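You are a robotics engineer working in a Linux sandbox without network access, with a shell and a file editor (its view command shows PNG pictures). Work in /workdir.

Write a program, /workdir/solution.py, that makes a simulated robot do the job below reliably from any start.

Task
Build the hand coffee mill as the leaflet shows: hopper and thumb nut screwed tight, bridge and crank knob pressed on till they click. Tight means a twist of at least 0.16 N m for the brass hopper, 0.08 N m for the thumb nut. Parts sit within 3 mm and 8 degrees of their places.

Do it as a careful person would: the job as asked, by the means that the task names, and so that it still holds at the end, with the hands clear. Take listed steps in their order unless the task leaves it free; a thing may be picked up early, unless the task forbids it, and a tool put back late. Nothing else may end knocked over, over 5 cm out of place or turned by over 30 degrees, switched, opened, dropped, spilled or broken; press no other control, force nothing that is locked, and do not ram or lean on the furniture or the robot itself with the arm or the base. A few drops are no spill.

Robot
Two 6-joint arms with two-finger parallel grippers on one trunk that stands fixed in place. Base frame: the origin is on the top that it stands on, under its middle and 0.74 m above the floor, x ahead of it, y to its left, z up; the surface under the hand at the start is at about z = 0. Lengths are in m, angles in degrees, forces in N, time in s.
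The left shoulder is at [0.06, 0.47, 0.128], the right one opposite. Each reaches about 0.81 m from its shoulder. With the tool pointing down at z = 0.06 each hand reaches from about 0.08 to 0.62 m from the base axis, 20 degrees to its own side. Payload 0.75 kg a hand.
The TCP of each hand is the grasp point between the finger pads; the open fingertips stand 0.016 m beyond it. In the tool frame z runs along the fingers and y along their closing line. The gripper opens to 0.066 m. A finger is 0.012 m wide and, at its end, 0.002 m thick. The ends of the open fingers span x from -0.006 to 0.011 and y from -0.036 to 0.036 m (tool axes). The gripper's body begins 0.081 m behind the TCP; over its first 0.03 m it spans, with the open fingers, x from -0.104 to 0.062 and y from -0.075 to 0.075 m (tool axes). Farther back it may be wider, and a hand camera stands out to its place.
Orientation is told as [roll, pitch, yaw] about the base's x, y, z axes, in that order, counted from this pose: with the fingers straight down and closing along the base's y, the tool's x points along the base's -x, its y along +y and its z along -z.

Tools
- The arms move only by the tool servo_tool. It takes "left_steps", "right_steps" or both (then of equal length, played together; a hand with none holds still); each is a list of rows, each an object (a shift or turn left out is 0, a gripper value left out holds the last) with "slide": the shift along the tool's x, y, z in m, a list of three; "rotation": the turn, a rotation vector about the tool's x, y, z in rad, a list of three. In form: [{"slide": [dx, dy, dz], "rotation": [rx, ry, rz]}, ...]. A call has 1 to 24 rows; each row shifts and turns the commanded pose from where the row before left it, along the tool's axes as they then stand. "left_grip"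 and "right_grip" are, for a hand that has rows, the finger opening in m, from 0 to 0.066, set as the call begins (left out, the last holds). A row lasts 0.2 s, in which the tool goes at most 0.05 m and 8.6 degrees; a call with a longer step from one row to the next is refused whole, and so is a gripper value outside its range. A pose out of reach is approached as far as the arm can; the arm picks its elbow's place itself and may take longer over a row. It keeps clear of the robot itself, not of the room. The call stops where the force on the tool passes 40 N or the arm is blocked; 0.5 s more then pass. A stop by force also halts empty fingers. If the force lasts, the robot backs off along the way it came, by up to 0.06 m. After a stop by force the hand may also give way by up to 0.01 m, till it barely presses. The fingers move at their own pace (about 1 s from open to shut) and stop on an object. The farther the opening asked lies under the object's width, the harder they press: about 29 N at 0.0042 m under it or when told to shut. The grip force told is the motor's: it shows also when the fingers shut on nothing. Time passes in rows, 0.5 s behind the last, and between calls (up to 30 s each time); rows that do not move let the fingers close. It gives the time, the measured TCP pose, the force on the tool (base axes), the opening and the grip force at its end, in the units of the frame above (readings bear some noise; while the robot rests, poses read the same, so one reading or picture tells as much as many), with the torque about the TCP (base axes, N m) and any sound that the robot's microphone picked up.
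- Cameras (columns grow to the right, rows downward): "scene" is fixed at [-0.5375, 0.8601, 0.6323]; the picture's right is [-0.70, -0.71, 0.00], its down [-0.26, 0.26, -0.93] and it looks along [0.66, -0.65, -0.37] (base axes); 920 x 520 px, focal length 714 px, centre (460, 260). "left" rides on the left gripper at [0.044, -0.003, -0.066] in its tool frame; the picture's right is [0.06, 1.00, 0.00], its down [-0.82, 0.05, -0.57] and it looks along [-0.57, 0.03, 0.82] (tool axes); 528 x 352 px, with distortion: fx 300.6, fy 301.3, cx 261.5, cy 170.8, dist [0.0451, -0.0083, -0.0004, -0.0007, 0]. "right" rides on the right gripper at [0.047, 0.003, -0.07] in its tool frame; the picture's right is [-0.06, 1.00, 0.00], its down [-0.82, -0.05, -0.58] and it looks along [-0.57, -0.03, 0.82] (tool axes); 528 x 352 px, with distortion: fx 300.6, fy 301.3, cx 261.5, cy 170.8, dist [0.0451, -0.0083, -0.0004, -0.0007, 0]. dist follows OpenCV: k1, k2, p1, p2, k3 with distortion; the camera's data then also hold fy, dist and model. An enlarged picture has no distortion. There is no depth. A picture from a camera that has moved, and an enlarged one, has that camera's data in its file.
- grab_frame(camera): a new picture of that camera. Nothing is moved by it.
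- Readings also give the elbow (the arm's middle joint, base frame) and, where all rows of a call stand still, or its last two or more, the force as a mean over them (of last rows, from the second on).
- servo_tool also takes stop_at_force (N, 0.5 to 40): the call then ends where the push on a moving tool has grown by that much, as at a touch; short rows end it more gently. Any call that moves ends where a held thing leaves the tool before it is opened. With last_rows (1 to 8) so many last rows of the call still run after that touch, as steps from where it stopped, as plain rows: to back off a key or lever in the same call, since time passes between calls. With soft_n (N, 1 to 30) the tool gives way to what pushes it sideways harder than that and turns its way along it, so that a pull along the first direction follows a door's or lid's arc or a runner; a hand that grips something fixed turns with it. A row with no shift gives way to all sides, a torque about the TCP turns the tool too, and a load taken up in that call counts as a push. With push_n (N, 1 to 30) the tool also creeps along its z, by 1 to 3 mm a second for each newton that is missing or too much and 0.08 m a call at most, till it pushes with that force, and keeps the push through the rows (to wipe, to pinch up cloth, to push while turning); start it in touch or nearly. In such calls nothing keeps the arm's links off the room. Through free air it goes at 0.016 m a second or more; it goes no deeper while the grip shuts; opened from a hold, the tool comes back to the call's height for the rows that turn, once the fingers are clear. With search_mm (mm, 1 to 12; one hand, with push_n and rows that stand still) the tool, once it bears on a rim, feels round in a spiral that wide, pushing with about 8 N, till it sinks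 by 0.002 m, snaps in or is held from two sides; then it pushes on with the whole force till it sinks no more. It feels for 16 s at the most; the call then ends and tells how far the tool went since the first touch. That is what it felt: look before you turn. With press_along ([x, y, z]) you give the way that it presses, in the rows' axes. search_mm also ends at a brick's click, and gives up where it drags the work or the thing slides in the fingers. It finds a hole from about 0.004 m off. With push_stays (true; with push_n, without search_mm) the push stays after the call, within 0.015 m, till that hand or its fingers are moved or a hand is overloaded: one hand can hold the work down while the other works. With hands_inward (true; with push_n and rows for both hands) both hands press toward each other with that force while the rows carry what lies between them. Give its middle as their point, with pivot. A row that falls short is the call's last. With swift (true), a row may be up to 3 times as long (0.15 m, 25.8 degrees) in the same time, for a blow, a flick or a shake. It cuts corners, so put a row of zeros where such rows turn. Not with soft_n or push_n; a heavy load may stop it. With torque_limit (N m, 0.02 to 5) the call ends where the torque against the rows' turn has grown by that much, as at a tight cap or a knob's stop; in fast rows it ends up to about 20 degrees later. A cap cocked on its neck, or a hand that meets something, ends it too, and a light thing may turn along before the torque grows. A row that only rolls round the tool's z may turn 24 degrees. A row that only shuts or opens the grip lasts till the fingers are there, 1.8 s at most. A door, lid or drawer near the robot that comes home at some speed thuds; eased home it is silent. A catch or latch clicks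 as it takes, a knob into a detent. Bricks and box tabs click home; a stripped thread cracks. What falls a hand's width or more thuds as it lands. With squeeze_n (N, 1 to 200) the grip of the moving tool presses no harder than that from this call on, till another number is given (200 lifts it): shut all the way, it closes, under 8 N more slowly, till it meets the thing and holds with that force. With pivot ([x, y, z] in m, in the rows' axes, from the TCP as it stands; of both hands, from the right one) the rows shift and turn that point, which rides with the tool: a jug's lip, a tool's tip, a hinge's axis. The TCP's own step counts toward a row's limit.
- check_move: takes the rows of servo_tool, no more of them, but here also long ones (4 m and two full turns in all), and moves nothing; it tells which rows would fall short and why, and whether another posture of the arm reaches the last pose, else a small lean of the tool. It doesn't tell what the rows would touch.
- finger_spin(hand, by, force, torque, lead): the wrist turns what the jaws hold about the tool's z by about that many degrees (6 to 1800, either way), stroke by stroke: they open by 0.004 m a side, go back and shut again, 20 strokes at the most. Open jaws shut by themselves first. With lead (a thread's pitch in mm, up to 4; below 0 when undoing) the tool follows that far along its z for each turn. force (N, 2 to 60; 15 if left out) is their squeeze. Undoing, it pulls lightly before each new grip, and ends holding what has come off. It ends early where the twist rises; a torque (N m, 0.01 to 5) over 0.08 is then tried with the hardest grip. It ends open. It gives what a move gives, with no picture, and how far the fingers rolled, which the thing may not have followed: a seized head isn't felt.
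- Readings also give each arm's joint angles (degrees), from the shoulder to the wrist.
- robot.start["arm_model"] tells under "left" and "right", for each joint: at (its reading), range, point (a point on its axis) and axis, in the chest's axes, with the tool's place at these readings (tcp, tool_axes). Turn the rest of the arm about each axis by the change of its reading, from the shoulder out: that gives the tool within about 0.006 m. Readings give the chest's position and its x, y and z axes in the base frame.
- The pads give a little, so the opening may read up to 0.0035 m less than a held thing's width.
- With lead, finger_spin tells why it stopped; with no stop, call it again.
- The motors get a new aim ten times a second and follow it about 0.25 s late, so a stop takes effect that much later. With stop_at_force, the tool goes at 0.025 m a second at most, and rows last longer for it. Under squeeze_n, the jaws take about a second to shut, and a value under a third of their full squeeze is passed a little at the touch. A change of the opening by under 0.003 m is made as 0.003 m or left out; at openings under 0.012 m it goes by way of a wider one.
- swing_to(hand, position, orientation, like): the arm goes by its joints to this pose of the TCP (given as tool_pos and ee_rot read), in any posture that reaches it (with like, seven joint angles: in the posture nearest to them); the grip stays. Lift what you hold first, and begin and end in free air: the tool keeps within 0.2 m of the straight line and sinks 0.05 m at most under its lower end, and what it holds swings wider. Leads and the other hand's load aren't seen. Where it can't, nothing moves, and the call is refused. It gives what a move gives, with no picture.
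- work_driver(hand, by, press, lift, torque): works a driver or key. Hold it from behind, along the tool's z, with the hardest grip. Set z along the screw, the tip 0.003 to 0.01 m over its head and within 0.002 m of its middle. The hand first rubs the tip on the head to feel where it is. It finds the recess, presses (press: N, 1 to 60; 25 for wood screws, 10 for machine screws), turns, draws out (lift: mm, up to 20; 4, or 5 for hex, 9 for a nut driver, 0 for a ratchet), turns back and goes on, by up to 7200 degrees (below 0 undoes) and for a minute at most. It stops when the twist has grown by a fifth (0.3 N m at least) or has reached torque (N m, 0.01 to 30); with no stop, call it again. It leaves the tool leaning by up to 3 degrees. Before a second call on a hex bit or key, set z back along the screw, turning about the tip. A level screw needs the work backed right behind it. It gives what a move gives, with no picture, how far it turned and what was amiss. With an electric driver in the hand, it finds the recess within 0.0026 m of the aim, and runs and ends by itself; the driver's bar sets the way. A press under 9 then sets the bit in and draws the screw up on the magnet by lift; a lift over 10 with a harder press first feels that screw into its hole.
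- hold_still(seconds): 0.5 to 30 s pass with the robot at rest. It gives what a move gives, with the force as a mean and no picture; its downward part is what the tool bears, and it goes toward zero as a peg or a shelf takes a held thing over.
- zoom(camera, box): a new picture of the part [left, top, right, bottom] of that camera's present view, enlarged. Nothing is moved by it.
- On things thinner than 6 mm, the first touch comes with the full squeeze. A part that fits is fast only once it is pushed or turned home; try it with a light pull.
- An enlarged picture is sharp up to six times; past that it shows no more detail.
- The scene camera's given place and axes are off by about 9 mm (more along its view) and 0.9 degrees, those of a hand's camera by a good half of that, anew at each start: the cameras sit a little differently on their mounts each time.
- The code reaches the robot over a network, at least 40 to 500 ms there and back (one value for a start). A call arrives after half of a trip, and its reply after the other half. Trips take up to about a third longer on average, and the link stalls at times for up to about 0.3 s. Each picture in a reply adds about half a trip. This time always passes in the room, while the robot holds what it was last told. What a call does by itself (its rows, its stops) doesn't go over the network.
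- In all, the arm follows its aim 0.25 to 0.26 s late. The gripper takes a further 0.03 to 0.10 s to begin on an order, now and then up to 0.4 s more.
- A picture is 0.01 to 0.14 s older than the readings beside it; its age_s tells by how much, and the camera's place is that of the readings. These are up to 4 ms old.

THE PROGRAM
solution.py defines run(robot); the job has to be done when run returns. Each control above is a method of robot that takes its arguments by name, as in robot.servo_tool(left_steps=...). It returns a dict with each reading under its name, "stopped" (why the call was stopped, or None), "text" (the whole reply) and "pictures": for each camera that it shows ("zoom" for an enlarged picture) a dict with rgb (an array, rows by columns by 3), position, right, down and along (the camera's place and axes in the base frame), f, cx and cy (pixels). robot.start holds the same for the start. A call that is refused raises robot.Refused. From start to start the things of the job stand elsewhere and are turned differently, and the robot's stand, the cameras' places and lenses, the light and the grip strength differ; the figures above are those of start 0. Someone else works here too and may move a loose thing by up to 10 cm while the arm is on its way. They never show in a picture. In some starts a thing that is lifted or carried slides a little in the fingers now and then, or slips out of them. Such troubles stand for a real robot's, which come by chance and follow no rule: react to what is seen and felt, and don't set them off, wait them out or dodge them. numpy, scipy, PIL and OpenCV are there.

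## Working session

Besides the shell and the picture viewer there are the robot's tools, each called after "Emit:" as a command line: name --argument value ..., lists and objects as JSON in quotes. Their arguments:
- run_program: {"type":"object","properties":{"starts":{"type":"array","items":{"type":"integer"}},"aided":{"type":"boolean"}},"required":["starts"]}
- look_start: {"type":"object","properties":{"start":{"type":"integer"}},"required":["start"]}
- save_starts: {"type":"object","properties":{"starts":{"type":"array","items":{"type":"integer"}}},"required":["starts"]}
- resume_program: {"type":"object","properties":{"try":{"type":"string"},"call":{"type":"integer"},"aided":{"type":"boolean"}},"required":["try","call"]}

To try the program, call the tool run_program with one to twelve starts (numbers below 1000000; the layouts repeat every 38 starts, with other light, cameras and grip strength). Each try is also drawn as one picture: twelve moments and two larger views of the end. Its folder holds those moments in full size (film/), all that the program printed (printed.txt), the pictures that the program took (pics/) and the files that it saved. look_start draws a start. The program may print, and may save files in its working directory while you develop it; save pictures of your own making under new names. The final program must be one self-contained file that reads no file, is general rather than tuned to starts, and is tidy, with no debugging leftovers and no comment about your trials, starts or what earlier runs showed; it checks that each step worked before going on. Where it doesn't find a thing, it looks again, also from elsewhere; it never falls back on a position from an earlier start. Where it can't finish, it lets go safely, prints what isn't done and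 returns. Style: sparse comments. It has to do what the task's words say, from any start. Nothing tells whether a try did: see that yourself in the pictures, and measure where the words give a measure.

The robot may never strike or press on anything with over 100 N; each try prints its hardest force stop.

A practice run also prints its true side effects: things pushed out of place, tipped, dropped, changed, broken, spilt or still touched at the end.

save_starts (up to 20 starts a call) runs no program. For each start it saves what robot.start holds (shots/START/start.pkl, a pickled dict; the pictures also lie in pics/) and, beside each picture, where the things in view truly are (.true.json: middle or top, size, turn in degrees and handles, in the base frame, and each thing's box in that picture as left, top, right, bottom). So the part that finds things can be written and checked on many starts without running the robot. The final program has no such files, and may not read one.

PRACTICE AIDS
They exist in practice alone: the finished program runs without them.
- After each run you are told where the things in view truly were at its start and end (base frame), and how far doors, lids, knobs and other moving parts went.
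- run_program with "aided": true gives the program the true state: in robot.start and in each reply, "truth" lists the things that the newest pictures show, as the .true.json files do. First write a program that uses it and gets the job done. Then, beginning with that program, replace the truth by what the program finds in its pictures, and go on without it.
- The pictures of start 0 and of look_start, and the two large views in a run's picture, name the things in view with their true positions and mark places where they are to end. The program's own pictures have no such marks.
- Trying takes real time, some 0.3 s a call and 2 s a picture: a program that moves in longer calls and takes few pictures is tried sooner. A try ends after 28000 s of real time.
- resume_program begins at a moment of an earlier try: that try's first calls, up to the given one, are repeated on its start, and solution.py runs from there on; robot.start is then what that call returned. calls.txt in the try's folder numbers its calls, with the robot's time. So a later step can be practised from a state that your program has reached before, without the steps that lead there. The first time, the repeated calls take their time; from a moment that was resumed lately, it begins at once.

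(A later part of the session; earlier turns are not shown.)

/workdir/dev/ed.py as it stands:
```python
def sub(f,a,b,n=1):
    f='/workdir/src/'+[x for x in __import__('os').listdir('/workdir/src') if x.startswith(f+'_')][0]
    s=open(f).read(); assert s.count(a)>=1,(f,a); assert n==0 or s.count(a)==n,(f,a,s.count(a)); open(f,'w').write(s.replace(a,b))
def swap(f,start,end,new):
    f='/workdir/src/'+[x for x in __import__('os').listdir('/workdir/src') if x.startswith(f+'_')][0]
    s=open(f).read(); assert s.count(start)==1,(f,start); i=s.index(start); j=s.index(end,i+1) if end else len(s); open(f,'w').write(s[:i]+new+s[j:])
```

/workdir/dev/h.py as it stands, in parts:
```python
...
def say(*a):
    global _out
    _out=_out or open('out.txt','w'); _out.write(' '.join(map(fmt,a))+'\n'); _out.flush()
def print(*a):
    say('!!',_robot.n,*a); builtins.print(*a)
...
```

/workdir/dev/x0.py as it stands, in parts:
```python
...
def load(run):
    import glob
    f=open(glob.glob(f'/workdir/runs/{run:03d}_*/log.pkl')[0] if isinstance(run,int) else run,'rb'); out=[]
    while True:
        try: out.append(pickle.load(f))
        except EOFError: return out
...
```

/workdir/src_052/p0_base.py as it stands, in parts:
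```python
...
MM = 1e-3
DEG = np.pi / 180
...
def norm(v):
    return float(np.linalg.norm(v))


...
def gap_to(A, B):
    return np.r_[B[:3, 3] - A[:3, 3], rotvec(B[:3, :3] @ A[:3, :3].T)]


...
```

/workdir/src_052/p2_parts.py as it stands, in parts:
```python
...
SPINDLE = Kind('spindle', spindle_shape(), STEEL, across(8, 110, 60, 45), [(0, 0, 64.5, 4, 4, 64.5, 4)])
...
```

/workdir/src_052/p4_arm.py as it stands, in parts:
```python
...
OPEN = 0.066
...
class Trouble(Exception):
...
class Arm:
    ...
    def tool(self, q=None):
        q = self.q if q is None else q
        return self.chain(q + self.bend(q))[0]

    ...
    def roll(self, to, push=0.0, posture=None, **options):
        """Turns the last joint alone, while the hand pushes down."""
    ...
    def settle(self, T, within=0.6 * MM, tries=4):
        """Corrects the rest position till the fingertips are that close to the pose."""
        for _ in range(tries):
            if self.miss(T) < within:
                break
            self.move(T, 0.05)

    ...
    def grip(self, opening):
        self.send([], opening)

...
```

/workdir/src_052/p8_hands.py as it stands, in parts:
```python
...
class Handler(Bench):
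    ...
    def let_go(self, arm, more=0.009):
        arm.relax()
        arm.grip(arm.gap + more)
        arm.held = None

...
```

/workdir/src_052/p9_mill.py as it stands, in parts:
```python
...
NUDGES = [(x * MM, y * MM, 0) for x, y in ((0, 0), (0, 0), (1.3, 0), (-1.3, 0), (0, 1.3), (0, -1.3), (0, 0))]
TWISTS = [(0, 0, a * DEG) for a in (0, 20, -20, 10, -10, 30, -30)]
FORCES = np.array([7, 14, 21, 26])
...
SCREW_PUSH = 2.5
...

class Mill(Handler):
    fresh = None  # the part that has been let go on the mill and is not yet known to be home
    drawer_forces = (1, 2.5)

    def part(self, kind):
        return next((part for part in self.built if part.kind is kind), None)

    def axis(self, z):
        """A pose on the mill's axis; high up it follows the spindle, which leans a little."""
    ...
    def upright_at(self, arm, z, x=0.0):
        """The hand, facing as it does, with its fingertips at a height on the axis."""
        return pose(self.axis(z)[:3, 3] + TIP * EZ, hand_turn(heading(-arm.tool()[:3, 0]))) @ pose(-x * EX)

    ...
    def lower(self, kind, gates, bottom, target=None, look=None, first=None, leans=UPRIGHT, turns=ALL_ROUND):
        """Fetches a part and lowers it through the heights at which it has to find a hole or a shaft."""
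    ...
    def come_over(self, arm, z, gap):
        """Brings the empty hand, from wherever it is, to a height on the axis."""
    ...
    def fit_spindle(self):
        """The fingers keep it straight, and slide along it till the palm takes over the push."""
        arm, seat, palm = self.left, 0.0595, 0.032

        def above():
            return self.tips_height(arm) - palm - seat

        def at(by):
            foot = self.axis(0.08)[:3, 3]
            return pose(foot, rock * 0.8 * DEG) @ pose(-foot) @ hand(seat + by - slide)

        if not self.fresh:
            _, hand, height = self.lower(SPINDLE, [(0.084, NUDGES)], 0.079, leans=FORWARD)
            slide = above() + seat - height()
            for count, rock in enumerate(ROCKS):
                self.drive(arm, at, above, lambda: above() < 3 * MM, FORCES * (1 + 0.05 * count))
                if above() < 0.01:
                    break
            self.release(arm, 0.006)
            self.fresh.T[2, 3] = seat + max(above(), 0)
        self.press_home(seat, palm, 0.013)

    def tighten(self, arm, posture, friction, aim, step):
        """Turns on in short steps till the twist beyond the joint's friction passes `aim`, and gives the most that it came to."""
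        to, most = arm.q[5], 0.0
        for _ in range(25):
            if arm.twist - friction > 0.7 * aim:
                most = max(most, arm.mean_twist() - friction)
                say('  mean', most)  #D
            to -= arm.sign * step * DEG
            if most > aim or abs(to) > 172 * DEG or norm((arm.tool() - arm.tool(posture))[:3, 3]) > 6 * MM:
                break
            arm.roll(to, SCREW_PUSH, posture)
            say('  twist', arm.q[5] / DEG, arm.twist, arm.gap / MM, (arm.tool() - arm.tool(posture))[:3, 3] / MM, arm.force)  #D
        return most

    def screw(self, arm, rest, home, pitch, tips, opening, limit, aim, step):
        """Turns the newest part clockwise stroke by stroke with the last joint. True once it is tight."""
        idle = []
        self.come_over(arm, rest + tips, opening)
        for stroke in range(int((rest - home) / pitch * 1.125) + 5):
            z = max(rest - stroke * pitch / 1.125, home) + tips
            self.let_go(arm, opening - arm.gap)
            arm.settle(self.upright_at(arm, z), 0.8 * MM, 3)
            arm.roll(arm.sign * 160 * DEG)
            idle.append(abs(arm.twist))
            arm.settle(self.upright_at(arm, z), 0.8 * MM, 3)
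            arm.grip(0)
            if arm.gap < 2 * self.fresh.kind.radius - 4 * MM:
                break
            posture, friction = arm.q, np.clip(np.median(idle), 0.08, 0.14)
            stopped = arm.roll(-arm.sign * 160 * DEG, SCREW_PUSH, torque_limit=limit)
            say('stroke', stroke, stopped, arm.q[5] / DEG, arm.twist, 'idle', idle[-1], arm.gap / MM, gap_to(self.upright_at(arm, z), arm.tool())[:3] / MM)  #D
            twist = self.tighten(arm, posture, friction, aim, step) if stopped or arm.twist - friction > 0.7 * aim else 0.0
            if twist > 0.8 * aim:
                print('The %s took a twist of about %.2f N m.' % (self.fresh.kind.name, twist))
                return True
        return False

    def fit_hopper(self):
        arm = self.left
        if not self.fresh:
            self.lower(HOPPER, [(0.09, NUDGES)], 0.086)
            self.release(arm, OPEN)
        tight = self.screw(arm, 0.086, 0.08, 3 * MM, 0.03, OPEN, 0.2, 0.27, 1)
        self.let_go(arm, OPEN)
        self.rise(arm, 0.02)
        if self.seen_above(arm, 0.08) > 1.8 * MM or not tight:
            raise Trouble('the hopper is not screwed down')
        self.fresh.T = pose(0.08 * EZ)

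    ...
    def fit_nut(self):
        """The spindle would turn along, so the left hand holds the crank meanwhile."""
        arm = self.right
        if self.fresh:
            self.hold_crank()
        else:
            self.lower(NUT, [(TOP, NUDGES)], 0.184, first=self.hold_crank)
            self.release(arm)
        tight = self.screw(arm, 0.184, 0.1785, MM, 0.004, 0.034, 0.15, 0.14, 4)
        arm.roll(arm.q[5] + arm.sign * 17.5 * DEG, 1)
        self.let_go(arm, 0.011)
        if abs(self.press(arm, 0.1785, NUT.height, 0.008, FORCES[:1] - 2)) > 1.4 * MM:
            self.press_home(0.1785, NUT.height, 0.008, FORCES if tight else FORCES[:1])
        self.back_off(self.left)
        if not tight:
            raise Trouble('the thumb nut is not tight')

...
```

```bash
cd /workdir && sed -n 1,60p dev/x0.py | head -70; python3 - <<'EOF'
import sys,numpy as np
sys.path.insert(0,'/workdir/dev')
from x0 import load
np.set_printoptions(suppress=True,precision=1,linewidth=200)
L=load('/workdir/runs/052_start177/log.pkl')
for n,name,kw,d in L:
    if 236<=n<=308:
        if name=='note' and kw['view'][0] in('spindle','mill'):
            T=kw['view'][1]; print(n,'  est',kw['view'][0],kw['tag'],T[:3,3]*1000,'axis',np.degrees(T[:2,2]))
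        elif isinstance(d,dict) and 'truth' in d:
            for t in d['truth']:
                if t.get('name') in('spindle','mill case') or 'spindle' in str(t.get('name')): print(n,'true',{k:v for k,v in t.items() if k not in('box','size')})
EOF
```

```text
import numpy as np, cv2, time, os, pickle
from scipy.spatial.transform import Rotation as Rot
R0=np.diag([-1.,1.,-1.])
def rot_of(rpy): return Rot.from_euler('xyz',rpy,degrees=True).as_matrix()@R0
def rpy_of(R): return Rot.from_matrix(R@R0).as_euler('xyz',degrees=True)
def save(n,p): cv2.imwrite(n+'.png',p['rgb'][:,:,::-1])
CAM={'left':np.array([0.044,-0.003,-0.066]),'right':np.array([0.047,0.003,-0.07])}
def unit(v): v=np.array(v,float); return v/np.linalg.norm(v)
def view_pose(hand,P,dist,yaw,pitch):
    R=rot_of([0,pitch,yaw])
    al=R@unit([-0.57,0.03 if hand=='left' else -0.03,0.82])
    c=np.array(P)-al*dist
    return c-R@CAM[hand],R
def proj(p,P):
    d=np.array(P)-p['position']; z=d@p['along']
    return np.array([p['cx']+p['f']*(d@p['right'])/z,p['cy']+p['f']*(d@p['down'])/z]),z
def truth(r):
    t=r['truth']
    return t['things'] if isinstance(t,dict) else t
class Log:
    def __init__(s,robot):
        s.r=robot; s.start=robot.start; s.Refused=robot.Refused; s.f=open('log.pkl','wb'); s.n=0
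        s.put('start',{},robot.start)
    def put(s,name,kw,r):
        d={k:v for k,v in r.items() if k not in('pictures','scene','left','right')}
        d['pictures']={}
        for c,p in r.get('pictures',{}).items():
            q={k:v for k,v in p.items() if k!='rgb'}
            q['jpg']=cv2.imencode('.jpg',p['rgb'][:,:,::-1],[1,96,cv2.IMWRITE_JPEG_SAMPLING_FACTOR,cv2.IMWRITE_JPEG_SAMPLING_FACTOR_444])[1].tobytes()
            d['pictures'][c]=q
        pickle.dump((s.n,name,kw,d),s.f); s.f.flush()
    def note(s,**kw): s.put('note',kw,{})
    def __getattr__(s,name):
        fn=getattr(s.r,name)
        def call(**kw):
            s.n+=1
            t0=__import__('time').time(); r=fn(**kw); s.put(name,kw,{**r,'wall':__import__('time').time()-t0}); return r
        return call
def load(run):
    import glob
    f=open(glob.glob(f'/workdir/runs/{run:03d}_*/log.pkl')[0] if isinstance(run,int) else run,'rb'); out=[]
    while True:
        try: out.append(pickle.load(f))
        except EOFError: return out
def rgb(p): return cv2.imdecode(np.frombuffer(p['jpg'],np.uint8),1)[:,:,::-1]
class Kin:
    def __init__(s,start,hand):
        m=start['arm_model'][hand]; k=[0,1,3,4,5,6]
        s.q0=np.radians(np.array(m['at'])[k]); s.pt=np.array(m['point'])[k]+[0,0,0.128]; s.ax=np.array([unit(m['axis'][i]) for i in k])
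        s.p=np.array(m['tcp'])+[0,0,0.128]; R=np.array(m['tool_axes']).T; u,_,v=np.linalg.svd(R); s.R=u@v
    def fk(s,q,jac=False):
        R=np.eye(3); t=np.zeros(3); A=[];P=[]
        for a,p,d in zip(s.ax,s.pt,q-s.q0):
            A.append(R@a); P.append(R@p+t)
            Rj=Rot.from_rotvec(a*d).as_matrix(); t=t+R@(p-Rj@p); R=R@Rj
        p=R@s.p+t
        if jac:
            A=np.array(A); return p,R@s.R,np.vstack([np.cross(A,p-np.array(P)).T,A.T])
        return p,R@s.R
    def ik(s,p,R,q):
236 true {'name': 'mill case', 'centre': [0.2, 0.003, 0.045], 'yaw': 84.0, 'tilt': 0, 'foot_top_z': [0.0, 0.09]}
236 true {'name': 'spindle', 'centre': [0.457, 0.333, 0.074], 'yaw': -88.0, 'tilt': 0, 'foot_top_z': [0.01, 0.139]}
236   est spindle see [461.1 327.6   9.9] axis [-0.1 -0. ]
237 true {'name': 'mill case', 'centre': [0.2, 0.003, 0.045], 'yaw': 84.0, 'tilt': 0, 'foot_top_z': [0.0, 0.09]}
237 true {'name': 'spindle', 'centre': [0.457, 0.333, 0.074], 'yaw': -88.0, 'tilt': 0, 'foot_top_z': [0.01, 0.139]}
238 true {'name': 'mill case', 'centre': [0.2, 0.003, 0.045], 'yaw': 84.0, 'tilt': 0, 'foot_top_z': [0.0, 0.09]}
238 true {'name': 'spindle', 'centre': [0.457, 0.333, 0.074], 'yaw': -88.0, 'tilt': 0, 'foot_top_z': [0.01, 0.139]}
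239 true {'name': 'mill case', 'centre': [0.2, 0.003, 0.045], 'yaw': 84.0, 'tilt': 0, 'foot_top_z': [0.0, 0.09]}
239 true {'name': 'spindle', 'centre': [0.457, 0.333, 0.074], 'yaw': -88.0, 'tilt': 0, 'foot_top_z': [0.01, 0.139]}
240 true {'name': 'mill case', 'centre': [0.2, 0.003, 0.045], 'yaw': 84.0, 'tilt': 0, 'foot_top_z': [0.0, 0.09]}
240 true {'name': 'spindle', 'centre': [0.457, 0.333, 0.074], 'yaw': -88.0, 'tilt': 0, 'foot_top_z': [0.01, 0.139]}
241 true {'name': 'mill case', 'centre': [0.2, 0.003, 0.045], 'yaw': 84.0, 'tilt': 0, 'foot_top_z': [0.0, 0.09]}
241 true {'name': 'spindle', 'centre': [0.457, 0.332, 0.074], 'yaw': -88.0, 'tilt': 0, 'foot_top_z': [0.01, 0.139]}
242 true {'name': 'mill case', 'centre': [0.2, 0.003, 0.045], 'yaw': 84.0, 'tilt': 0, 'foot_top_z': [0.0, 0.09]}
242 true {'name': 'spindle', 'centre': [0.457, 0.332, 0.088], 'yaw': -94.0, 'tilt': 1, 'foot_top_z': [0.023, 0.152]}
243 true {'name': 'mill case', 'centre': [0.2, 0.003, 0.045], 'yaw': 84.0, 'tilt': 0, 'foot_top_z': [0.0, 0.09]}
243 true {'name': 'spindle', 'centre': [0.457, 0.332, 0.088], 'yaw': -94.0, 'tilt': 1, 'foot_top_z': [0.023, 0.152]}
243   est spindle held [460.4 328.3  24.5] axis [ 0.2 -0.3]
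244 true {'name': 'mill case', 'centre': [0.2, 0.003, 0.045], 'yaw': 84.0, 'tilt': 0, 'foot_top_z': [0.0, 0.09]}
244 true {'name': 'spindle', 'centre': [0.197, -0.001, 0.168], 'yaw': -152.0, 'tilt': 6, 'foot_top_z': [0.103, 0.233]}
245 true {'name': 'mill case', 'centre': [0.2, 0.003, 0.045], 'yaw': 84.0, 'tilt': 0, 'foot_top_z': [0.0, 0.09]}
245 true {'name': 'spindle', 'centre': [0.198, -0.002, 0.169], 'yaw': -151.0, 'tilt': 7, 'foot_top_z': [0.103, 0.234]}
246 true {'name': 'mill case', 'centre': [0.2, 0.003, 0.045], 'yaw': 84.0, 'tilt': 0, 'foot_top_z': [0.0, 0.09]}
246 true {'name': 'spindle', 'centre': [0.201, 0.0, 0.167], 'yaw': -151.0, 'tilt': 7, 'foot_top_z': [0.102, 0.232]}
247 true {'name': 'mill case', 'centre': [0.2, 0.003, 0.045], 'yaw': 84.0, 'tilt': 0, 'foot_top_z': [0.0, 0.09]}
247 true {'name': 'spindle', 'centre': [0.201, 0.0, 0.167], 'yaw': -151.0, 'tilt': 7, 'foot_top_z': [0.102, 0.232]}
247   est mill see [199.5   1.5  -0.2] axis [-0.  0.]
248 true {'name': 'mill case', 'centre': [0.2, 0.003, 0.045], 'yaw': 84.0, 'tilt': 0, 'foot_top_z': [0.0, 0.09]}
248 true {'name': 'spindle', 'centre': [0.201, 0.0, 0.167], 'yaw': -151.0, 'tilt': 7, 'foot_top_z': [0.102, 0.232]}
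248   est spindle held [202.9 -11.2 104.4] axis [-3.1 10.4]
249 true {'name': 'mill case', 'centre': [0.2, 0.003, 0.045], 'yaw': 84.0, 'tilt': 0, 'foot_top_z': [0.0, 0.09]}
249 true {'name': 'spindle', 'centre': [0.201, 0.002, 0.167], 'yaw': -151.0, 'tilt': 4, 'foot_top_z': [0.102, 0.232]}
250 true {'name': 'mill case', 'centre': [0.2, 0.003, 0.045], 'yaw': 84.0, 'tilt': 0, 'foot_top_z': [0.0, 0.09]}
250 true {'name': 'spindle', 'centre': [0.201, 0.0, 0.147], 'yaw': -151.0, 'tilt': 4, 'foot_top_z': [0.082, 0.212]}
251 true {'name': 'mill case', 'centre': [0.2, 0.003, 0.045], 'yaw': 84.0, 'tilt': 0, 'foot_top_z': [0.0, 0.09]}
251 true {'name': 'spindle', 'centre': [0.201, 0.0, 0.147], 'yaw': -151.0, 'tilt': 3, 'foot_top_z': [0.082, 0.212]}
252 true {'name': 'mill case', 'centre': [0.2, 0.003, 0.045], 'yaw': 84.0, 'tilt': 0, 'foot_top_z': [0.0, 0.09]}
252 true {'name': 'spindle', 'centre': [0.201, -0.001, 0.15], 'yaw': -151.0, 'tilt': 3, 'foot_top_z': [0.085, 0.215]}
253 true {'name': 'mill case', 'centre': [0.2, 0.003, 0.045], 'yaw': 84.0, 'tilt': 0, 'foot_top_z': [0.0, 0.09]}
253 true {'name': 'spindle', 'centre': [0.201, 0.0, 0.152], 'yaw': -151.0, 'tilt': 3, 'foot_top_z': [0.087, 0.217]}
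254 true {'name': 'mill case', 'centre': [0.2, 0.003, 0.045], 'yaw': 84.0, 'tilt': 0, 'foot_top_z': [0.0, 0.09]}
254 true {'name': 'spindle', 'centre': [0.2, 0.002, 0.149], 'yaw': -151.0, 'tilt': 3, 'foot_top_z': [0.084, 0.214]}
255 true {'name': 'mill case', 'centre': [0.2, 0.003, 0.045], 'yaw': 84.0, 'tilt': 0, 'foot_top_z': [0.0, 0.09]}
255 true {'name': 'spindle', 'centre': [0.2, 0.001, 0.146], 'yaw': -151.0, 'tilt': 3, 'foot_top_z': [0.081, 0.211]}
256 true {'name': 'mill case', 'centre': [0.2, 0.003, 0.045], 'yaw': 84.0, 'tilt': 0, 'foot_top_z': [0.0, 0.09]}
256 true {'name': 'spindle', 'centre': [0.2, 0.002, 0.156], 'yaw': -151.0, 'tilt': 3, 'foot_top_z': [0.091, 0.221]}
257 true {'name': 'mill case', 'centre': [0.2, 0.003, 0.045], 'yaw': 84.0, 'tilt': 0, 'foot_top_z': [0.0, 0.09]}
257 true {'name': 'spindle', 'centre': [0.2, 0.002, 0.156], 'yaw': -151.0, 'tilt': 3, 'foot_top_z': [0.091, 0.221]}
257   est mill see [199.4   1.8   0.2] axis [ 0.  -0.1]
258 true {'name': 'mill case', 'centre': [0.2, 0.003, 0.045], 'yaw': 84.0, 'tilt': 0, 'foot_top_z': [0.0, 0.09]}
258 true {'name': 'spindle', 'centre': [0.2, 0.002, 0.156], 'yaw': -151.0, 'tilt': 3, 'foot_top_z': [0.091, 0.221]}
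258   est spindle held [199.3   2.8  92.1] axis [-0.1 -0.1]
259 true {'name': 'mill case', 'centre': [0.2, 0.003, 0.045], 'yaw': 84.0, 'tilt': 0, 'foot_top_z': [0.0, 0.09]}
259 true {'name': 'spindle', 'centre': [0.201, 0.002, 0.15], 'yaw': -151.0, 'tilt': 4, 'foot_top_z': [0.085, 0.215]}
260 true {'name': 'mill case', 'centre': [0.2, 0.003, 0.045], 'yaw': 84.0, 'tilt': 0, 'foot_top_z': [0.0, 0.09]}
260 true {'name': 'spindle', 'centre': [0.2, 0.001, 0.15], 'yaw': -151.0, 'tilt': 3, 'foot_top_z': [0.084, 0.215]}
261 true {'name': 'mill case', 'centre': [0.2, 0.003, 0.045], 'yaw': 84.0, 'tilt': 0, 'foot_top_z': [0.0, 0.09]}
261 true {'name': 'spindle', 'centre': [0.2, 0.001, 0.15], 'yaw': -151.0, 'tilt': 3, 'foot_top_z': [0.085, 0.215]}
262 true {'name': 'mill case', 'centre': [0.2, 0.003, 0.045], 'yaw': 84.0, 'tilt': 0, 'foot_top_z': [0.0, 0.09]}
262 true {'name': 'spindle', 'centre': [0.2, 0.001, 0.149], 'yaw': -151.0, 'tilt': 3, 'foot_top_z': [0.084, 0.215]}
263 true {'name': 'mill case', 'centre': [0.2, 0.003, 0.045], 'yaw': 84.0, 'tilt': 0, 'foot_top_z': [0.0, 0.09]}
263 true {'name': 'spindle', 'centre': [0.2, 0.002, 0.151], 'yaw': -151.0, 'tilt': 3, 'foot_top_z': [0.086, 0.216]}
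264 true {'name': 'mill case', 'centre': [0.2, 0.003, 0.045], 'yaw': 84.0, 'tilt': 0, 'foot_top_z': [0.0, 0.09]}
264 true {'name': 'spindle', 'centre': [0.2, 0.001, 0.148], 'yaw': -151.0, 'tilt': 3, 'foot_top_z': [0.083, 0.213]}
265 true {'name': 'mill case', 'centre': [0.2, 0.003, 0.045], 'yaw': 84.0, 'tilt': 0, 'foot_top_z': [0.0, 0.09]}
265 true {'name': 'spindle', 'centre': [0.2, 0.002, 0.15], 'yaw': -151.0, 'tilt': 3, 'foot_top_z': [0.085, 0.215]}
266 true {'name': 'mill case', 'centre': [0.2, 0.003, 0.045], 'yaw': 84.0, 'tilt': 0, 'foot_top_z': [0.0, 0.09]}
266 true {'name': 'spindle', 'centre': [0.2, 0.003, 0.151], 'yaw': -151.0, 'tilt': 3, 'foot_top_z': [0.086, 0.216]}
267 true {'name': 'mill case', 'centre': [0.2, 0.003, 0.045], 'yaw': 84.0, 'tilt': 0, 'foot_top_z': [0.0, 0.09]}
267 true {'name': 'spindle', 'centre': [0.2, 0.002, 0.151], 'yaw': -151.0, 'tilt': 3, 'foot_top_z': [0.086, 0.216]}
268 true {'name': 'mill case', 'centre': [0.2, 0.003, 0.045], 'yaw': 84.0, 'tilt': 0, 'foot_top_z': [0.0, 0.09]}
268 true {'name': 'spindle', 'centre': [0.2, 0.003, 0.148], 'yaw': -151.0, 'tilt': 2, 'foot_top_z': [0.083, 0.213]}
269 true {'name': 'mill case', 'centre': [0.2, 0.003, 0.045], 'yaw': 84.0, 'tilt': 0, 'foot_top_z': [0.0, 0.09]}
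269 true {'name': 'spindle', 'centre': [0.201, 0.003, 0.153], 'yaw': -151.0, 'tilt': 3, 'foot_top_z': [0.088, 0.218]}
270 true {'name': 'mill case', 'centre': [0.2, 0.003, 0.045], 'yaw': 84.0, 'tilt': 0, 'foot_top_z': [0.0, 0.09]}
270 true {'name': 'spindle', 'centre': [0.2, 0.002, 0.156], 'yaw': -151.0, 'tilt': 3, 'foot_top_z': [0.091, 0.221]}
271 true {'name': 'mill case', 'centre': [0.2, 0.003, 0.045], 'yaw': 84.0, 'tilt': 0, 'foot_top_z': [0.0, 0.09]}
271 true {'name': 'spindle', 'centre': [0.2, 0.0, 0.15], 'yaw': -151.0, 'tilt': 3, 'foot_top_z': [0.085, 0.215]}
272 true {'name': 'mill case', 'centre': [0.2, 0.003, 0.045], 'yaw': 84.0, 'tilt': 0, 'foot_top_z': [0.0, 0.09]}
272 true {'name': 'spindle', 'centre': [0.2, 0.0, 0.152], 'yaw': -151.0, 'tilt': 3, 'foot_top_z': [0.087, 0.217]}
273 true {'name': 'mill case', 'centre': [0.2, 0.003, 0.045], 'yaw': 84.0, 'tilt': 0, 'foot_top_z': [0.0, 0.09]}
273 true {'name': 'spindle', 'centre': [0.2, 0.0, 0.152], 'yaw': -151.0, 'tilt': 3, 'foot_top_z': [0.087, 0.217]}
274 true {'name': 'mill case', 'centre': [0.2, 0.003, 0.045], 'yaw': 84.0, 'tilt': 0, 'foot_top_z': [0.0, 0.09]}
274 true {'name': 'spindle', 'centre': [0.2, 0.0, 0.153], 'yaw': -151.0, 'tilt': 3, 'foot_top_z': [0.088, 0.218]}
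275 true {'name': 'mill case', 'centre': [0.2, 0.003, 0.045], 'yaw': 84.0, 'tilt': 0, 'foot_top_z': [0.0, 0.09]}
275 true {'name': 'spindle', 'centre': [0.2, 0.0, 0.147], 'yaw': -151.0, 'tilt': 3, 'foot_top_z': [0.082, 0.212]}
276 true {'name': 'mill case', 'centre': [0.2, 0.003, 0.045], 'yaw': 84.0, 'tilt': 0, 'foot_top_z': [0.0, 0.09]}
276 true {'name': 'spindle', 'centre': [0.2, 0.002, 0.155], 'yaw': -151.0, 'tilt': 3, 'foot_top_z': [0.09, 0.22]}
277 true {'name': 'mill case', 'centre': [0.2, 0.003, 0.045], 'yaw': 84.0, 'tilt': 0, 'foot_top_z': [0.0, 0.09]}
277 true {'name': 'spindle', 'centre': [0.2, 0.001, 0.149], 'yaw': -151.0, 'tilt': 3, 'foot_top_z': [0.084, 0.214]}
278 true {'name': 'mill case', 'centre': [0.2, 0.003, 0.045], 'yaw': 84.0, 'tilt': 0, 'foot_top_z': [0.0, 0.09]}
278 true {'name': 'spindle', 'centre': [0.199, 0.001, 0.15], 'yaw': -151.0, 'tilt': 3, 'foot_top_z': [0.085, 0.215]}
279 true {'name': 'mill case', 'centre': [0.2, 0.003, 0.045], 'yaw': 84.0, 'tilt': 0, 'foot_top_z': [0.0, 0.09]}
279 true {'name': 'spindle', 'centre': [0.199, 0.001, 0.151], 'yaw': -151.0, 'tilt': 3, 'foot_top_z': [0.086, 0.216]}
280 true {'name': 'mill case', 'centre': [0.2, 0.003, 0.045], 'yaw': 84.0, 'tilt': 0, 'foot_top_z': [0.0, 0.09]}
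280 true {'name': 'spindle', 'centre': [0.199, 0.002, 0.147], 'yaw': -151.0, 'tilt': 2, 'foot_top_z': [0.082, 0.212]}
281 true {'name': 'mill case', 'centre': [0.2, 0.003, 0.045], 'yaw': 84.0, 'tilt': 0, 'foot_top_z': [0.0, 0.09]}
281 true {'name': 'spindle', 'centre': [0.198, 0.004, 0.155], 'yaw': -151.0, 'tilt': 3, 'foot_top_z': [0.09, 0.22]}
282 true {'name': 'mill case', 'centre': [0.2, 0.003, 0.045], 'yaw': 84.0, 'tilt': 0, 'foot_top_z': [0.0, 0.09]}
282 true {'name': 'spindle', 'centre': [0.201, 0.003, 0.153], 'yaw': -151.0, 'tilt': 3, 'foot_top_z': [0.088, 0.218]}
283 true {'name': 'mill case', 'centre': [0.2, 0.003, 0.045], 'yaw': 84.0, 'tilt': 0, 'foot_top_z': [0.0, 0.09]}
283 true {'name': 'spindle', 'centre': [0.201, 0.001, 0.149], 'yaw': -151.0, 'tilt': 3, 'foot_top_z': [0.084, 0.214]}
284 true {'name': 'mill case', 'centre': [0.2, 0.003, 0.045], 'yaw': 84.0, 'tilt': 0, 'foot_top_z': [0.0, 0.09]}
284 true {'name': 'spindle', 'centre': [0.201, 0.001, 0.149], 'yaw': -151.0, 'tilt': 3, 'foot_top_z': [0.084, 0.214]}
285 true {'name': 'mill case', 'centre': [0.2, 0.003, 0.045], 'yaw': 84.0, 'tilt': 0, 'foot_top_z': [0.0, 0.09]}
285 true {'name': 'spindle', 'centre': [0.202, 0.0, 0.15], 'yaw': -151.0, 'tilt': 2, 'foot_top_z': [0.085, 0.215]}
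286 true {'name': 'mill case', 'centre': [0.2, 0.003, 0.045], 'yaw': 84.0, 'tilt': 0, 'foot_top_z': [0.0, 0.09]}
286 true {'name': 'spindle', 'centre': [0.201, 0.001, 0.15], 'yaw': -151.0, 'tilt': 2, 'foot_top_z': [0.085, 0.215]}
287 true {'name': 'mill case', 'centre': [0.2, 0.003, 0.045], 'yaw': 84.0, 'tilt': 0, 'foot_top_z': [0.0, 0.09]}
287 true {'name': 'spindle', 'centre': [0.201, 0.001, 0.147], 'yaw': -151.0, 'tilt': 2, 'foot_top_z': [0.082, 0.211]}
288 true {'name': 'mill case', 'centre': [0.2, 0.003, 0.045], 'yaw': 84.0, 'tilt': 0, 'foot_top_z': [0.0, 0.09]}
288 true {'name': 'spindle', 'centre': [0.2, 0.003, 0.157], 'yaw': -151.0, 'tilt': 3, 'foot_top_z': [0.092, 0.222]}
289 true {'name': 'mill case', 'centre': [0.2, 0.003, 0.045], 'yaw': 84.0, 'tilt': 0, 'foot_top_z': [0.0, 0.09]}
289 true {'name': 'spindle', 'centre': [0.2, 0.003, 0.157], 'yaw': -151.0, 'tilt': 3, 'foot_top_z': [0.092, 0.222]}
289   est mill see [199.7   1.5   0.1] axis [ 0. -0.]
290 true {'name': 'mill case', 'centre': [0.2, 0.003, 0.045], 'yaw': 84.0, 'tilt': 0, 'foot_top_z': [0.0, 0.09]}
290 true {'name': 'spindle', 'centre': [0.2, 0.003, 0.157], 'yaw': -151.0, 'tilt': 3, 'foot_top_z': [0.092, 0.222]}
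290   est spindle held [199.6   2.8  92.7] axis [ 0.3 -0.3]
291 true {'name': 'mill case', 'centre': [0.2, 0.003, 0.045], 'yaw': 84.0, 'tilt': 0, 'foot_top_z': [0.0, 0.09]}
291 true {'name': 'spindle', 'centre': [0.201, 0.002, 0.15], 'yaw': -151.0, 'tilt': 2, 'foot_top_z': [0.085, 0.215]}
292 true {'name': 'mill case', 'centre': [0.2, 0.003, 0.045], 'yaw': 84.0, 'tilt': 0, 'foot_top_z': [0.0, 0.09]}
292 true {'name': 'spindle', 'centre': [0.2, 0.004, 0.156], 'yaw': -151.0, 'tilt': 2, 'foot_top_z': [0.091, 0.221]}
293 true {'name': 'mill case', 'centre': [0.2, 0.003, 0.045], 'yaw': 84.0, 'tilt': 0, 'foot_top_z': [0.0, 0.09]}
293 true {'name': 'spindle', 'centre': [0.2, 0.002, 0.152], 'yaw': -151.0, 'tilt': 2, 'foot_top_z': [0.087, 0.217]}
294 true {'name': 'mill case', 'centre': [0.2, 0.003, 0.045], 'yaw': 84.0, 'tilt': 0, 'foot_top_z': [0.0, 0.09]}
294 true {'name': 'spindle', 'centre': [0.2, 0.004, 0.152], 'yaw': -151.0, 'tilt': 3, 'foot_top_z': [0.087, 0.217]}
295 true {'name': 'mill case', 'centre': [0.2, 0.003, 0.045], 'yaw': 84.0, 'tilt': 0, 'foot_top_z': [0.0, 0.09]}
295 true {'name': 'spindle', 'centre': [0.201, 0.003, 0.148], 'yaw': -151.0, 'tilt': 2, 'foot_top_z': [0.083, 0.213]}
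296 true {'name': 'mill case', 'centre': [0.2, 0.003, 0.045], 'yaw': 84.0, 'tilt': 0, 'foot_top_z': [0.0, 0.09]}
296 true {'name': 'spindle', 'centre': [0.2, 0.003, 0.147], 'yaw': -151.0, 'tilt': 2, 'foot_top_z': [0.082, 0.212]}
297 true {'name': 'mill case', 'centre': [0.2, 0.003, 0.045], 'yaw': 84.0, 'tilt': 0, 'foot_top_z': [0.0, 0.09]}
297 true {'name': 'spindle', 'centre': [0.2, 0.003, 0.171], 'yaw': -151.0, 'tilt': 2, 'foot_top_z': [0.106, 0.236]}
298 true {'name': 'mill case', 'centre': [0.2, 0.003, 0.045], 'yaw': 84.0, 'tilt': 0, 'foot_top_z': [0.0, 0.09]}
298 true {'name': 'spindle', 'centre': [0.457, 0.333, 0.11], 'yaw': -94.0, 'tilt': 3, 'foot_top_z': [0.045, 0.175]}
299 true {'name': 'mill case', 'centre': [0.2, 0.003, 0.045], 'yaw': 84.0, 'tilt': 0, 'foot_top_z': [0.0, 0.09]}
299 true {'name': 'spindle', 'centre': [0.457, 0.333, 0.11], 'yaw': -94.0, 'tilt': 3, 'foot_top_z': [0.045, 0.175]}
300 true {'name': 'mill case', 'centre': [0.2, 0.003, 0.045], 'yaw': 84.0, 'tilt': 0, 'foot_top_z': [0.0, 0.09]}
300 true {'name': 'spindle', 'centre': [0.456, 0.333, 0.104], 'yaw': -94.0, 'tilt': 3, 'foot_top_z': [0.039, 0.169]}
301 true {'name': 'mill case', 'centre': [0.2, 0.003, 0.045], 'yaw': 84.0, 'tilt': 0, 'foot_top_z': [0.0, 0.09]}
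301 true {'name': 'spindle', 'centre': [0.458, 0.333, 0.104], 'yaw': -94.0, 'tilt': 5, 'foot_top_z': [0.039, 0.169]}
302 true {'name': 'mill case', 'centre': [0.2, 0.003, 0.045], 'yaw': 84.0, 'tilt': 0, 'foot_top_z': [0.0, 0.09]}
302 true {'name': 'spindle', 'centre': [0.457, 0.333, 0.104], 'yaw': -94.0, 'tilt': 5, 'foot_top_z': [0.039, 0.169]}
303 true {'name': 'mill case', 'centre': [0.2, 0.003, 0.045], 'yaw': 84.0, 'tilt': 0, 'foot_top_z': [0.0, 0.09]}
303 true {'name': 'spindle', 'centre': [0.461, 0.332, 0.099], 'yaw': -94.0, 'tilt': 11, 'foot_top_z': [0.034, 0.165]}
304 true {'name': 'mill case', 'centre': [0.2, 0.003, 0.045], 'yaw': 84.0, 'tilt': 0, 'foot_top_z': [0.0, 0.09]}
304 true {'name': 'spindle', 'centre': [0.461, 0.332, 0.099], 'yaw': -94.0, 'tilt': 10, 'foot_top_z': [0.034, 0.165]}
305 true {'name': 'mill case', 'centre': [0.2, 0.003, 0.045], 'yaw': 84.0, 'tilt': 0, 'foot_top_z': [0.0, 0.09]}
305 true {'name': 'spindle', 'centre': [0.52, 0.305, 0.028], 'yaw': -123.0, 'tilt': 106, 'foot_top_z': [0.001, 0.055]}
306 true {'name': 'mill case', 'centre': [0.2, 0.003, 0.045], 'yaw': 84.0, 'tilt': 0, 'foot_top_z': [0.0, 0.09]}
306 true {'name': 'spindle', 'centre': [0.512, 0.296, 0.013], 'yaw': -115.0, 'tilt': 96, 'foot_top_z': [-0.002, 0.029]}
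307 true {'name': 'mill case', 'centre': [0.2, 0.003, 0.045], 'yaw': 84.0, 'tilt': 0, 'foot_top_z': [0.0, 0.09]}
307 true {'name': 'spindle', 'centre': [0.512, 0.296, 0.013], 'yaw': -115.0, 'tilt': 96, 'foot_top_z': [-0.002, 0.029]}
308 true {'name': 'mill case', 'centre': [0.2, 0.003, 0.045], 'yaw': 84.0, 'tilt': 0, 'foot_top_z': [0.0, 0.09]}
308 true {'name': 'spindle', 'centre': [0.512, 0.296, 0.013], 'yaw': -115.0, 'tilt': 96, 'foot_top_z': [-0.002, 0.029]}
308   est spindle see [426.1 304.6  11. ] axis [45.7  0.3]
```

```bash
cd /workdir/dev && python3 - <<'EOF'
from ed import *
sub('p9', """TWISTS = [""", """WIDE_NUDGES = NUDGES + [(2 * x, 2 * y, 0) for x, y, _ in NUDGES[2:6]]
TWISTS = [""")
sub('p9', "self.lower(SPINDLE, [(0.084, NUDGES)]", "self.lower(SPINDLE, [(0.084, WIDE_NUDGES)]")
sub('p9', """class Mill(Handler):""", """def strayed(arm, posture):
    return norm((arm.tool() - arm.tool(posture))[:3, 3])


class Mill(Handler):""")
sub('p9', "norm((arm.tool() - arm.tool(posture))[:3, 3]) > 6 * MM:", "strayed(arm, posture) > 6 * MM:")
swap('p9', "    def screw(self", "    def fit_hopper", '''    def screw(self, arm, rest, home, pitch, tips, opening, limit, aim, step, legs):
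        """Turns the newest part clockwise stroke by stroke with the last joint. True once it is tight."""
        kind, idle = self.fresh.kind, []
        too_narrow = 2 * kind.radius - 4 * MM
        self.come_over(arm, rest + tips, opening)
        for stroke in range(int((rest - home) / pitch * 1.125) + 6):
            z = max(rest - stroke * pitch / 1.125, home) + tips
            self.let_go(arm, opening - arm.gap)
            arm.settle(self.upright_at(arm, z), 0.8 * MM, 3)
            arm.roll(arm.sign * 160 * DEG)
            idle.append(abs(arm.twist))
            arm.settle(self.upright_at(arm, z), 0.8 * MM, 3)
            arm.grip(0)
            if arm.gap < too_narrow:
                break
            posture, friction = arm.q, np.clip(np.median(idle), 0.08, 0.14)
            for to in np.linspace(160, -160, legs + 1)[1:] * arm.sign * DEG:
                firm = arm.roll(to, SCREW_PUSH, posture, torque_limit=limit) or arm.twist - friction > 0.7 * aim
                say('  leg', arm.q[5] / DEG, arm.twist, strayed(arm, posture) / MM)  #D
                if arm.gap < too_narrow:
                    raise Trouble('the fingers slid off the %s' % kind.name)
                if firm or strayed(arm, posture) > 4.5 * MM:
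                    break
            say('stroke', stroke, firm, arm.q[5] / DEG, arm.twist, 'idle', idle[-1], arm.gap / MM, gap_to(self.upright_at(arm, z), arm.tool())[:3] / MM)  #D
            twist = self.tighten(arm, posture, friction, aim, step) if firm else 0.0
            if twist > 0.8 * aim:
                print('The %s took a twist of about %.2f N m.' % (kind.name, twist))
                return True
        return False

''')
sub('p9', "self.screw(arm, 0.086, 0.08, 3 * MM, 0.03, OPEN, 0.2, 0.27, 1)",
    "self.screw(arm, rest=0.086, home=0.08, pitch=3 * MM, tips=0.03, opening=OPEN, limit=0.2, aim=0.27, step=0.5, legs=1)")
sub('p9', "self.screw(arm, 0.184, 0.1785, MM, 0.004, 0.034, 0.15, 0.14, 4)",
    "self.screw(arm, rest=0.184, home=0.1785, pitch=MM, tips=0.004, opening=0.034, limit=0.15, aim=0.14, step=4, legs=8)")
EOF
cd .. && sed -n '/    def tighten/,/    def fit_crank/p' src/p9_mill.py; cat dev/ed.py
```

```text
    def tighten(self, arm, posture, friction, aim, step):
        """Turns on in short steps till the twist beyond the joint's friction passes `aim`, and gives the most that it came to."""
        to, most = arm.q[5], 0.0
        for _ in range(25):
            if arm.twist - friction > 0.7 * aim:
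                most = max(most, arm.mean_twist() - friction)
                say('  mean', most)  #D
            to -= arm.sign * step * DEG
            if most > aim or abs(to) > 172 * DEG or strayed(arm, posture) > 6 * MM:
                break
            arm.roll(to, SCREW_PUSH, posture)
            say('  twist', arm.q[5] / DEG, arm.twist, arm.gap / MM, (arm.tool() - arm.tool(posture))[:3, 3] / MM, arm.force)  #D
        return most

    def screw(self, arm, rest, home, pitch, tips, opening, limit, aim, step, legs):
        """Turns the newest part clockwise stroke by stroke with the last joint. True once it is tight."""
        kind, idle = self.fresh.kind, []
        too_narrow = 2 * kind.radius - 4 * MM
        self.come_over(arm, rest + tips, opening)
        for stroke in range(int((rest - home) / pitch * 1.125) + 6):
            z = max(rest - stroke * pitch / 1.125, home) + tips
            self.let_go(arm, opening - arm.gap)
            arm.settle(self.upright_at(arm, z), 0.8 * MM, 3)
            arm.roll(arm.sign * 160 * DEG)
            idle.append(abs(arm.twist))
            arm.settle(self.upright_at(arm, z), 0.8 * MM, 3)
            arm.grip(0)
            if arm.gap < too_narrow:
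                break
            posture, friction = arm.q, np.clip(np.median(idle), 0.08, 0.14)
            for to in np.linspace(160, -160, legs + 1)[1:] * arm.sign * DEG:
                firm = arm.roll(to, SCREW_PUSH, posture, torque_limit=limit) or arm.twist - friction > 0.7 * aim
                say('  leg', arm.q[5] / DEG, arm.twist, strayed(arm, posture) / MM)  #D
                if arm.gap < too_narrow:
                    raise Trouble('the fingers slid off the %s' % kind.name)
                if firm or strayed(arm, posture) > 4.5 * MM:
                    break
            say('stroke', stroke, firm, arm.q[5] / DEG, arm.twist, 'idle', idle[-1], arm.gap / MM, gap_to(self.upright_at(arm, z), arm.tool())[:3] / MM)  #D
            twist = self.tighten(arm, posture, friction, aim, step) if firm else 0.0
            if twist > 0.8 * aim:
                print('The %s took a twist of about %.2f N m.' % (kind.name, twist))
                return True
        return False

    def fit_hopper(self):
        arm = self.left
        if not self.fresh:
            self.lower(HOPPER, [(0.09, NUDGES)], 0.086)
            self.release(arm, OPEN)
        tight = self.screw(arm, rest=0.086, home=0.08, pitch=3 * MM, tips=0.03, opening=OPEN, limit=0.2, aim=0.27, step=0.5, legs=1)
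        self.let_go(arm, OPEN)
        self.rise(arm, 0.02)
        if self.seen_above(arm, 0.08) > 1.8 * MM or not tight:
            raise Trouble('the hopper is not screwed down')
        self.fresh.T = pose(0.08 * EZ)

    def fit_crank(self):
def sub(f,a,b,n=1):
    f='/workdir/src/'+[x for x in __import__('os').listdir('/workdir/src') if x.startswith(f+'_')][0]
    s=open(f).read(); assert s.count(a)>=1,(f,a); assert n==0 or s.count(a)==n,(f,a,s.count(a)); open(f,'w').write(s.replace(a,b))
def swap(f,start,end,new):
    f='/workdir/src/'+[x for x in __import__('os').listdir('/workdir/src') if x.startswith(f+'_')][0]
    s=open(f).read(); assert s.count(start)==1,(f,start); i=s.index(start); j=s.index(end,i+1) if end else len(s); open(f,'w').write(s[:i]+new+s[j:])
```

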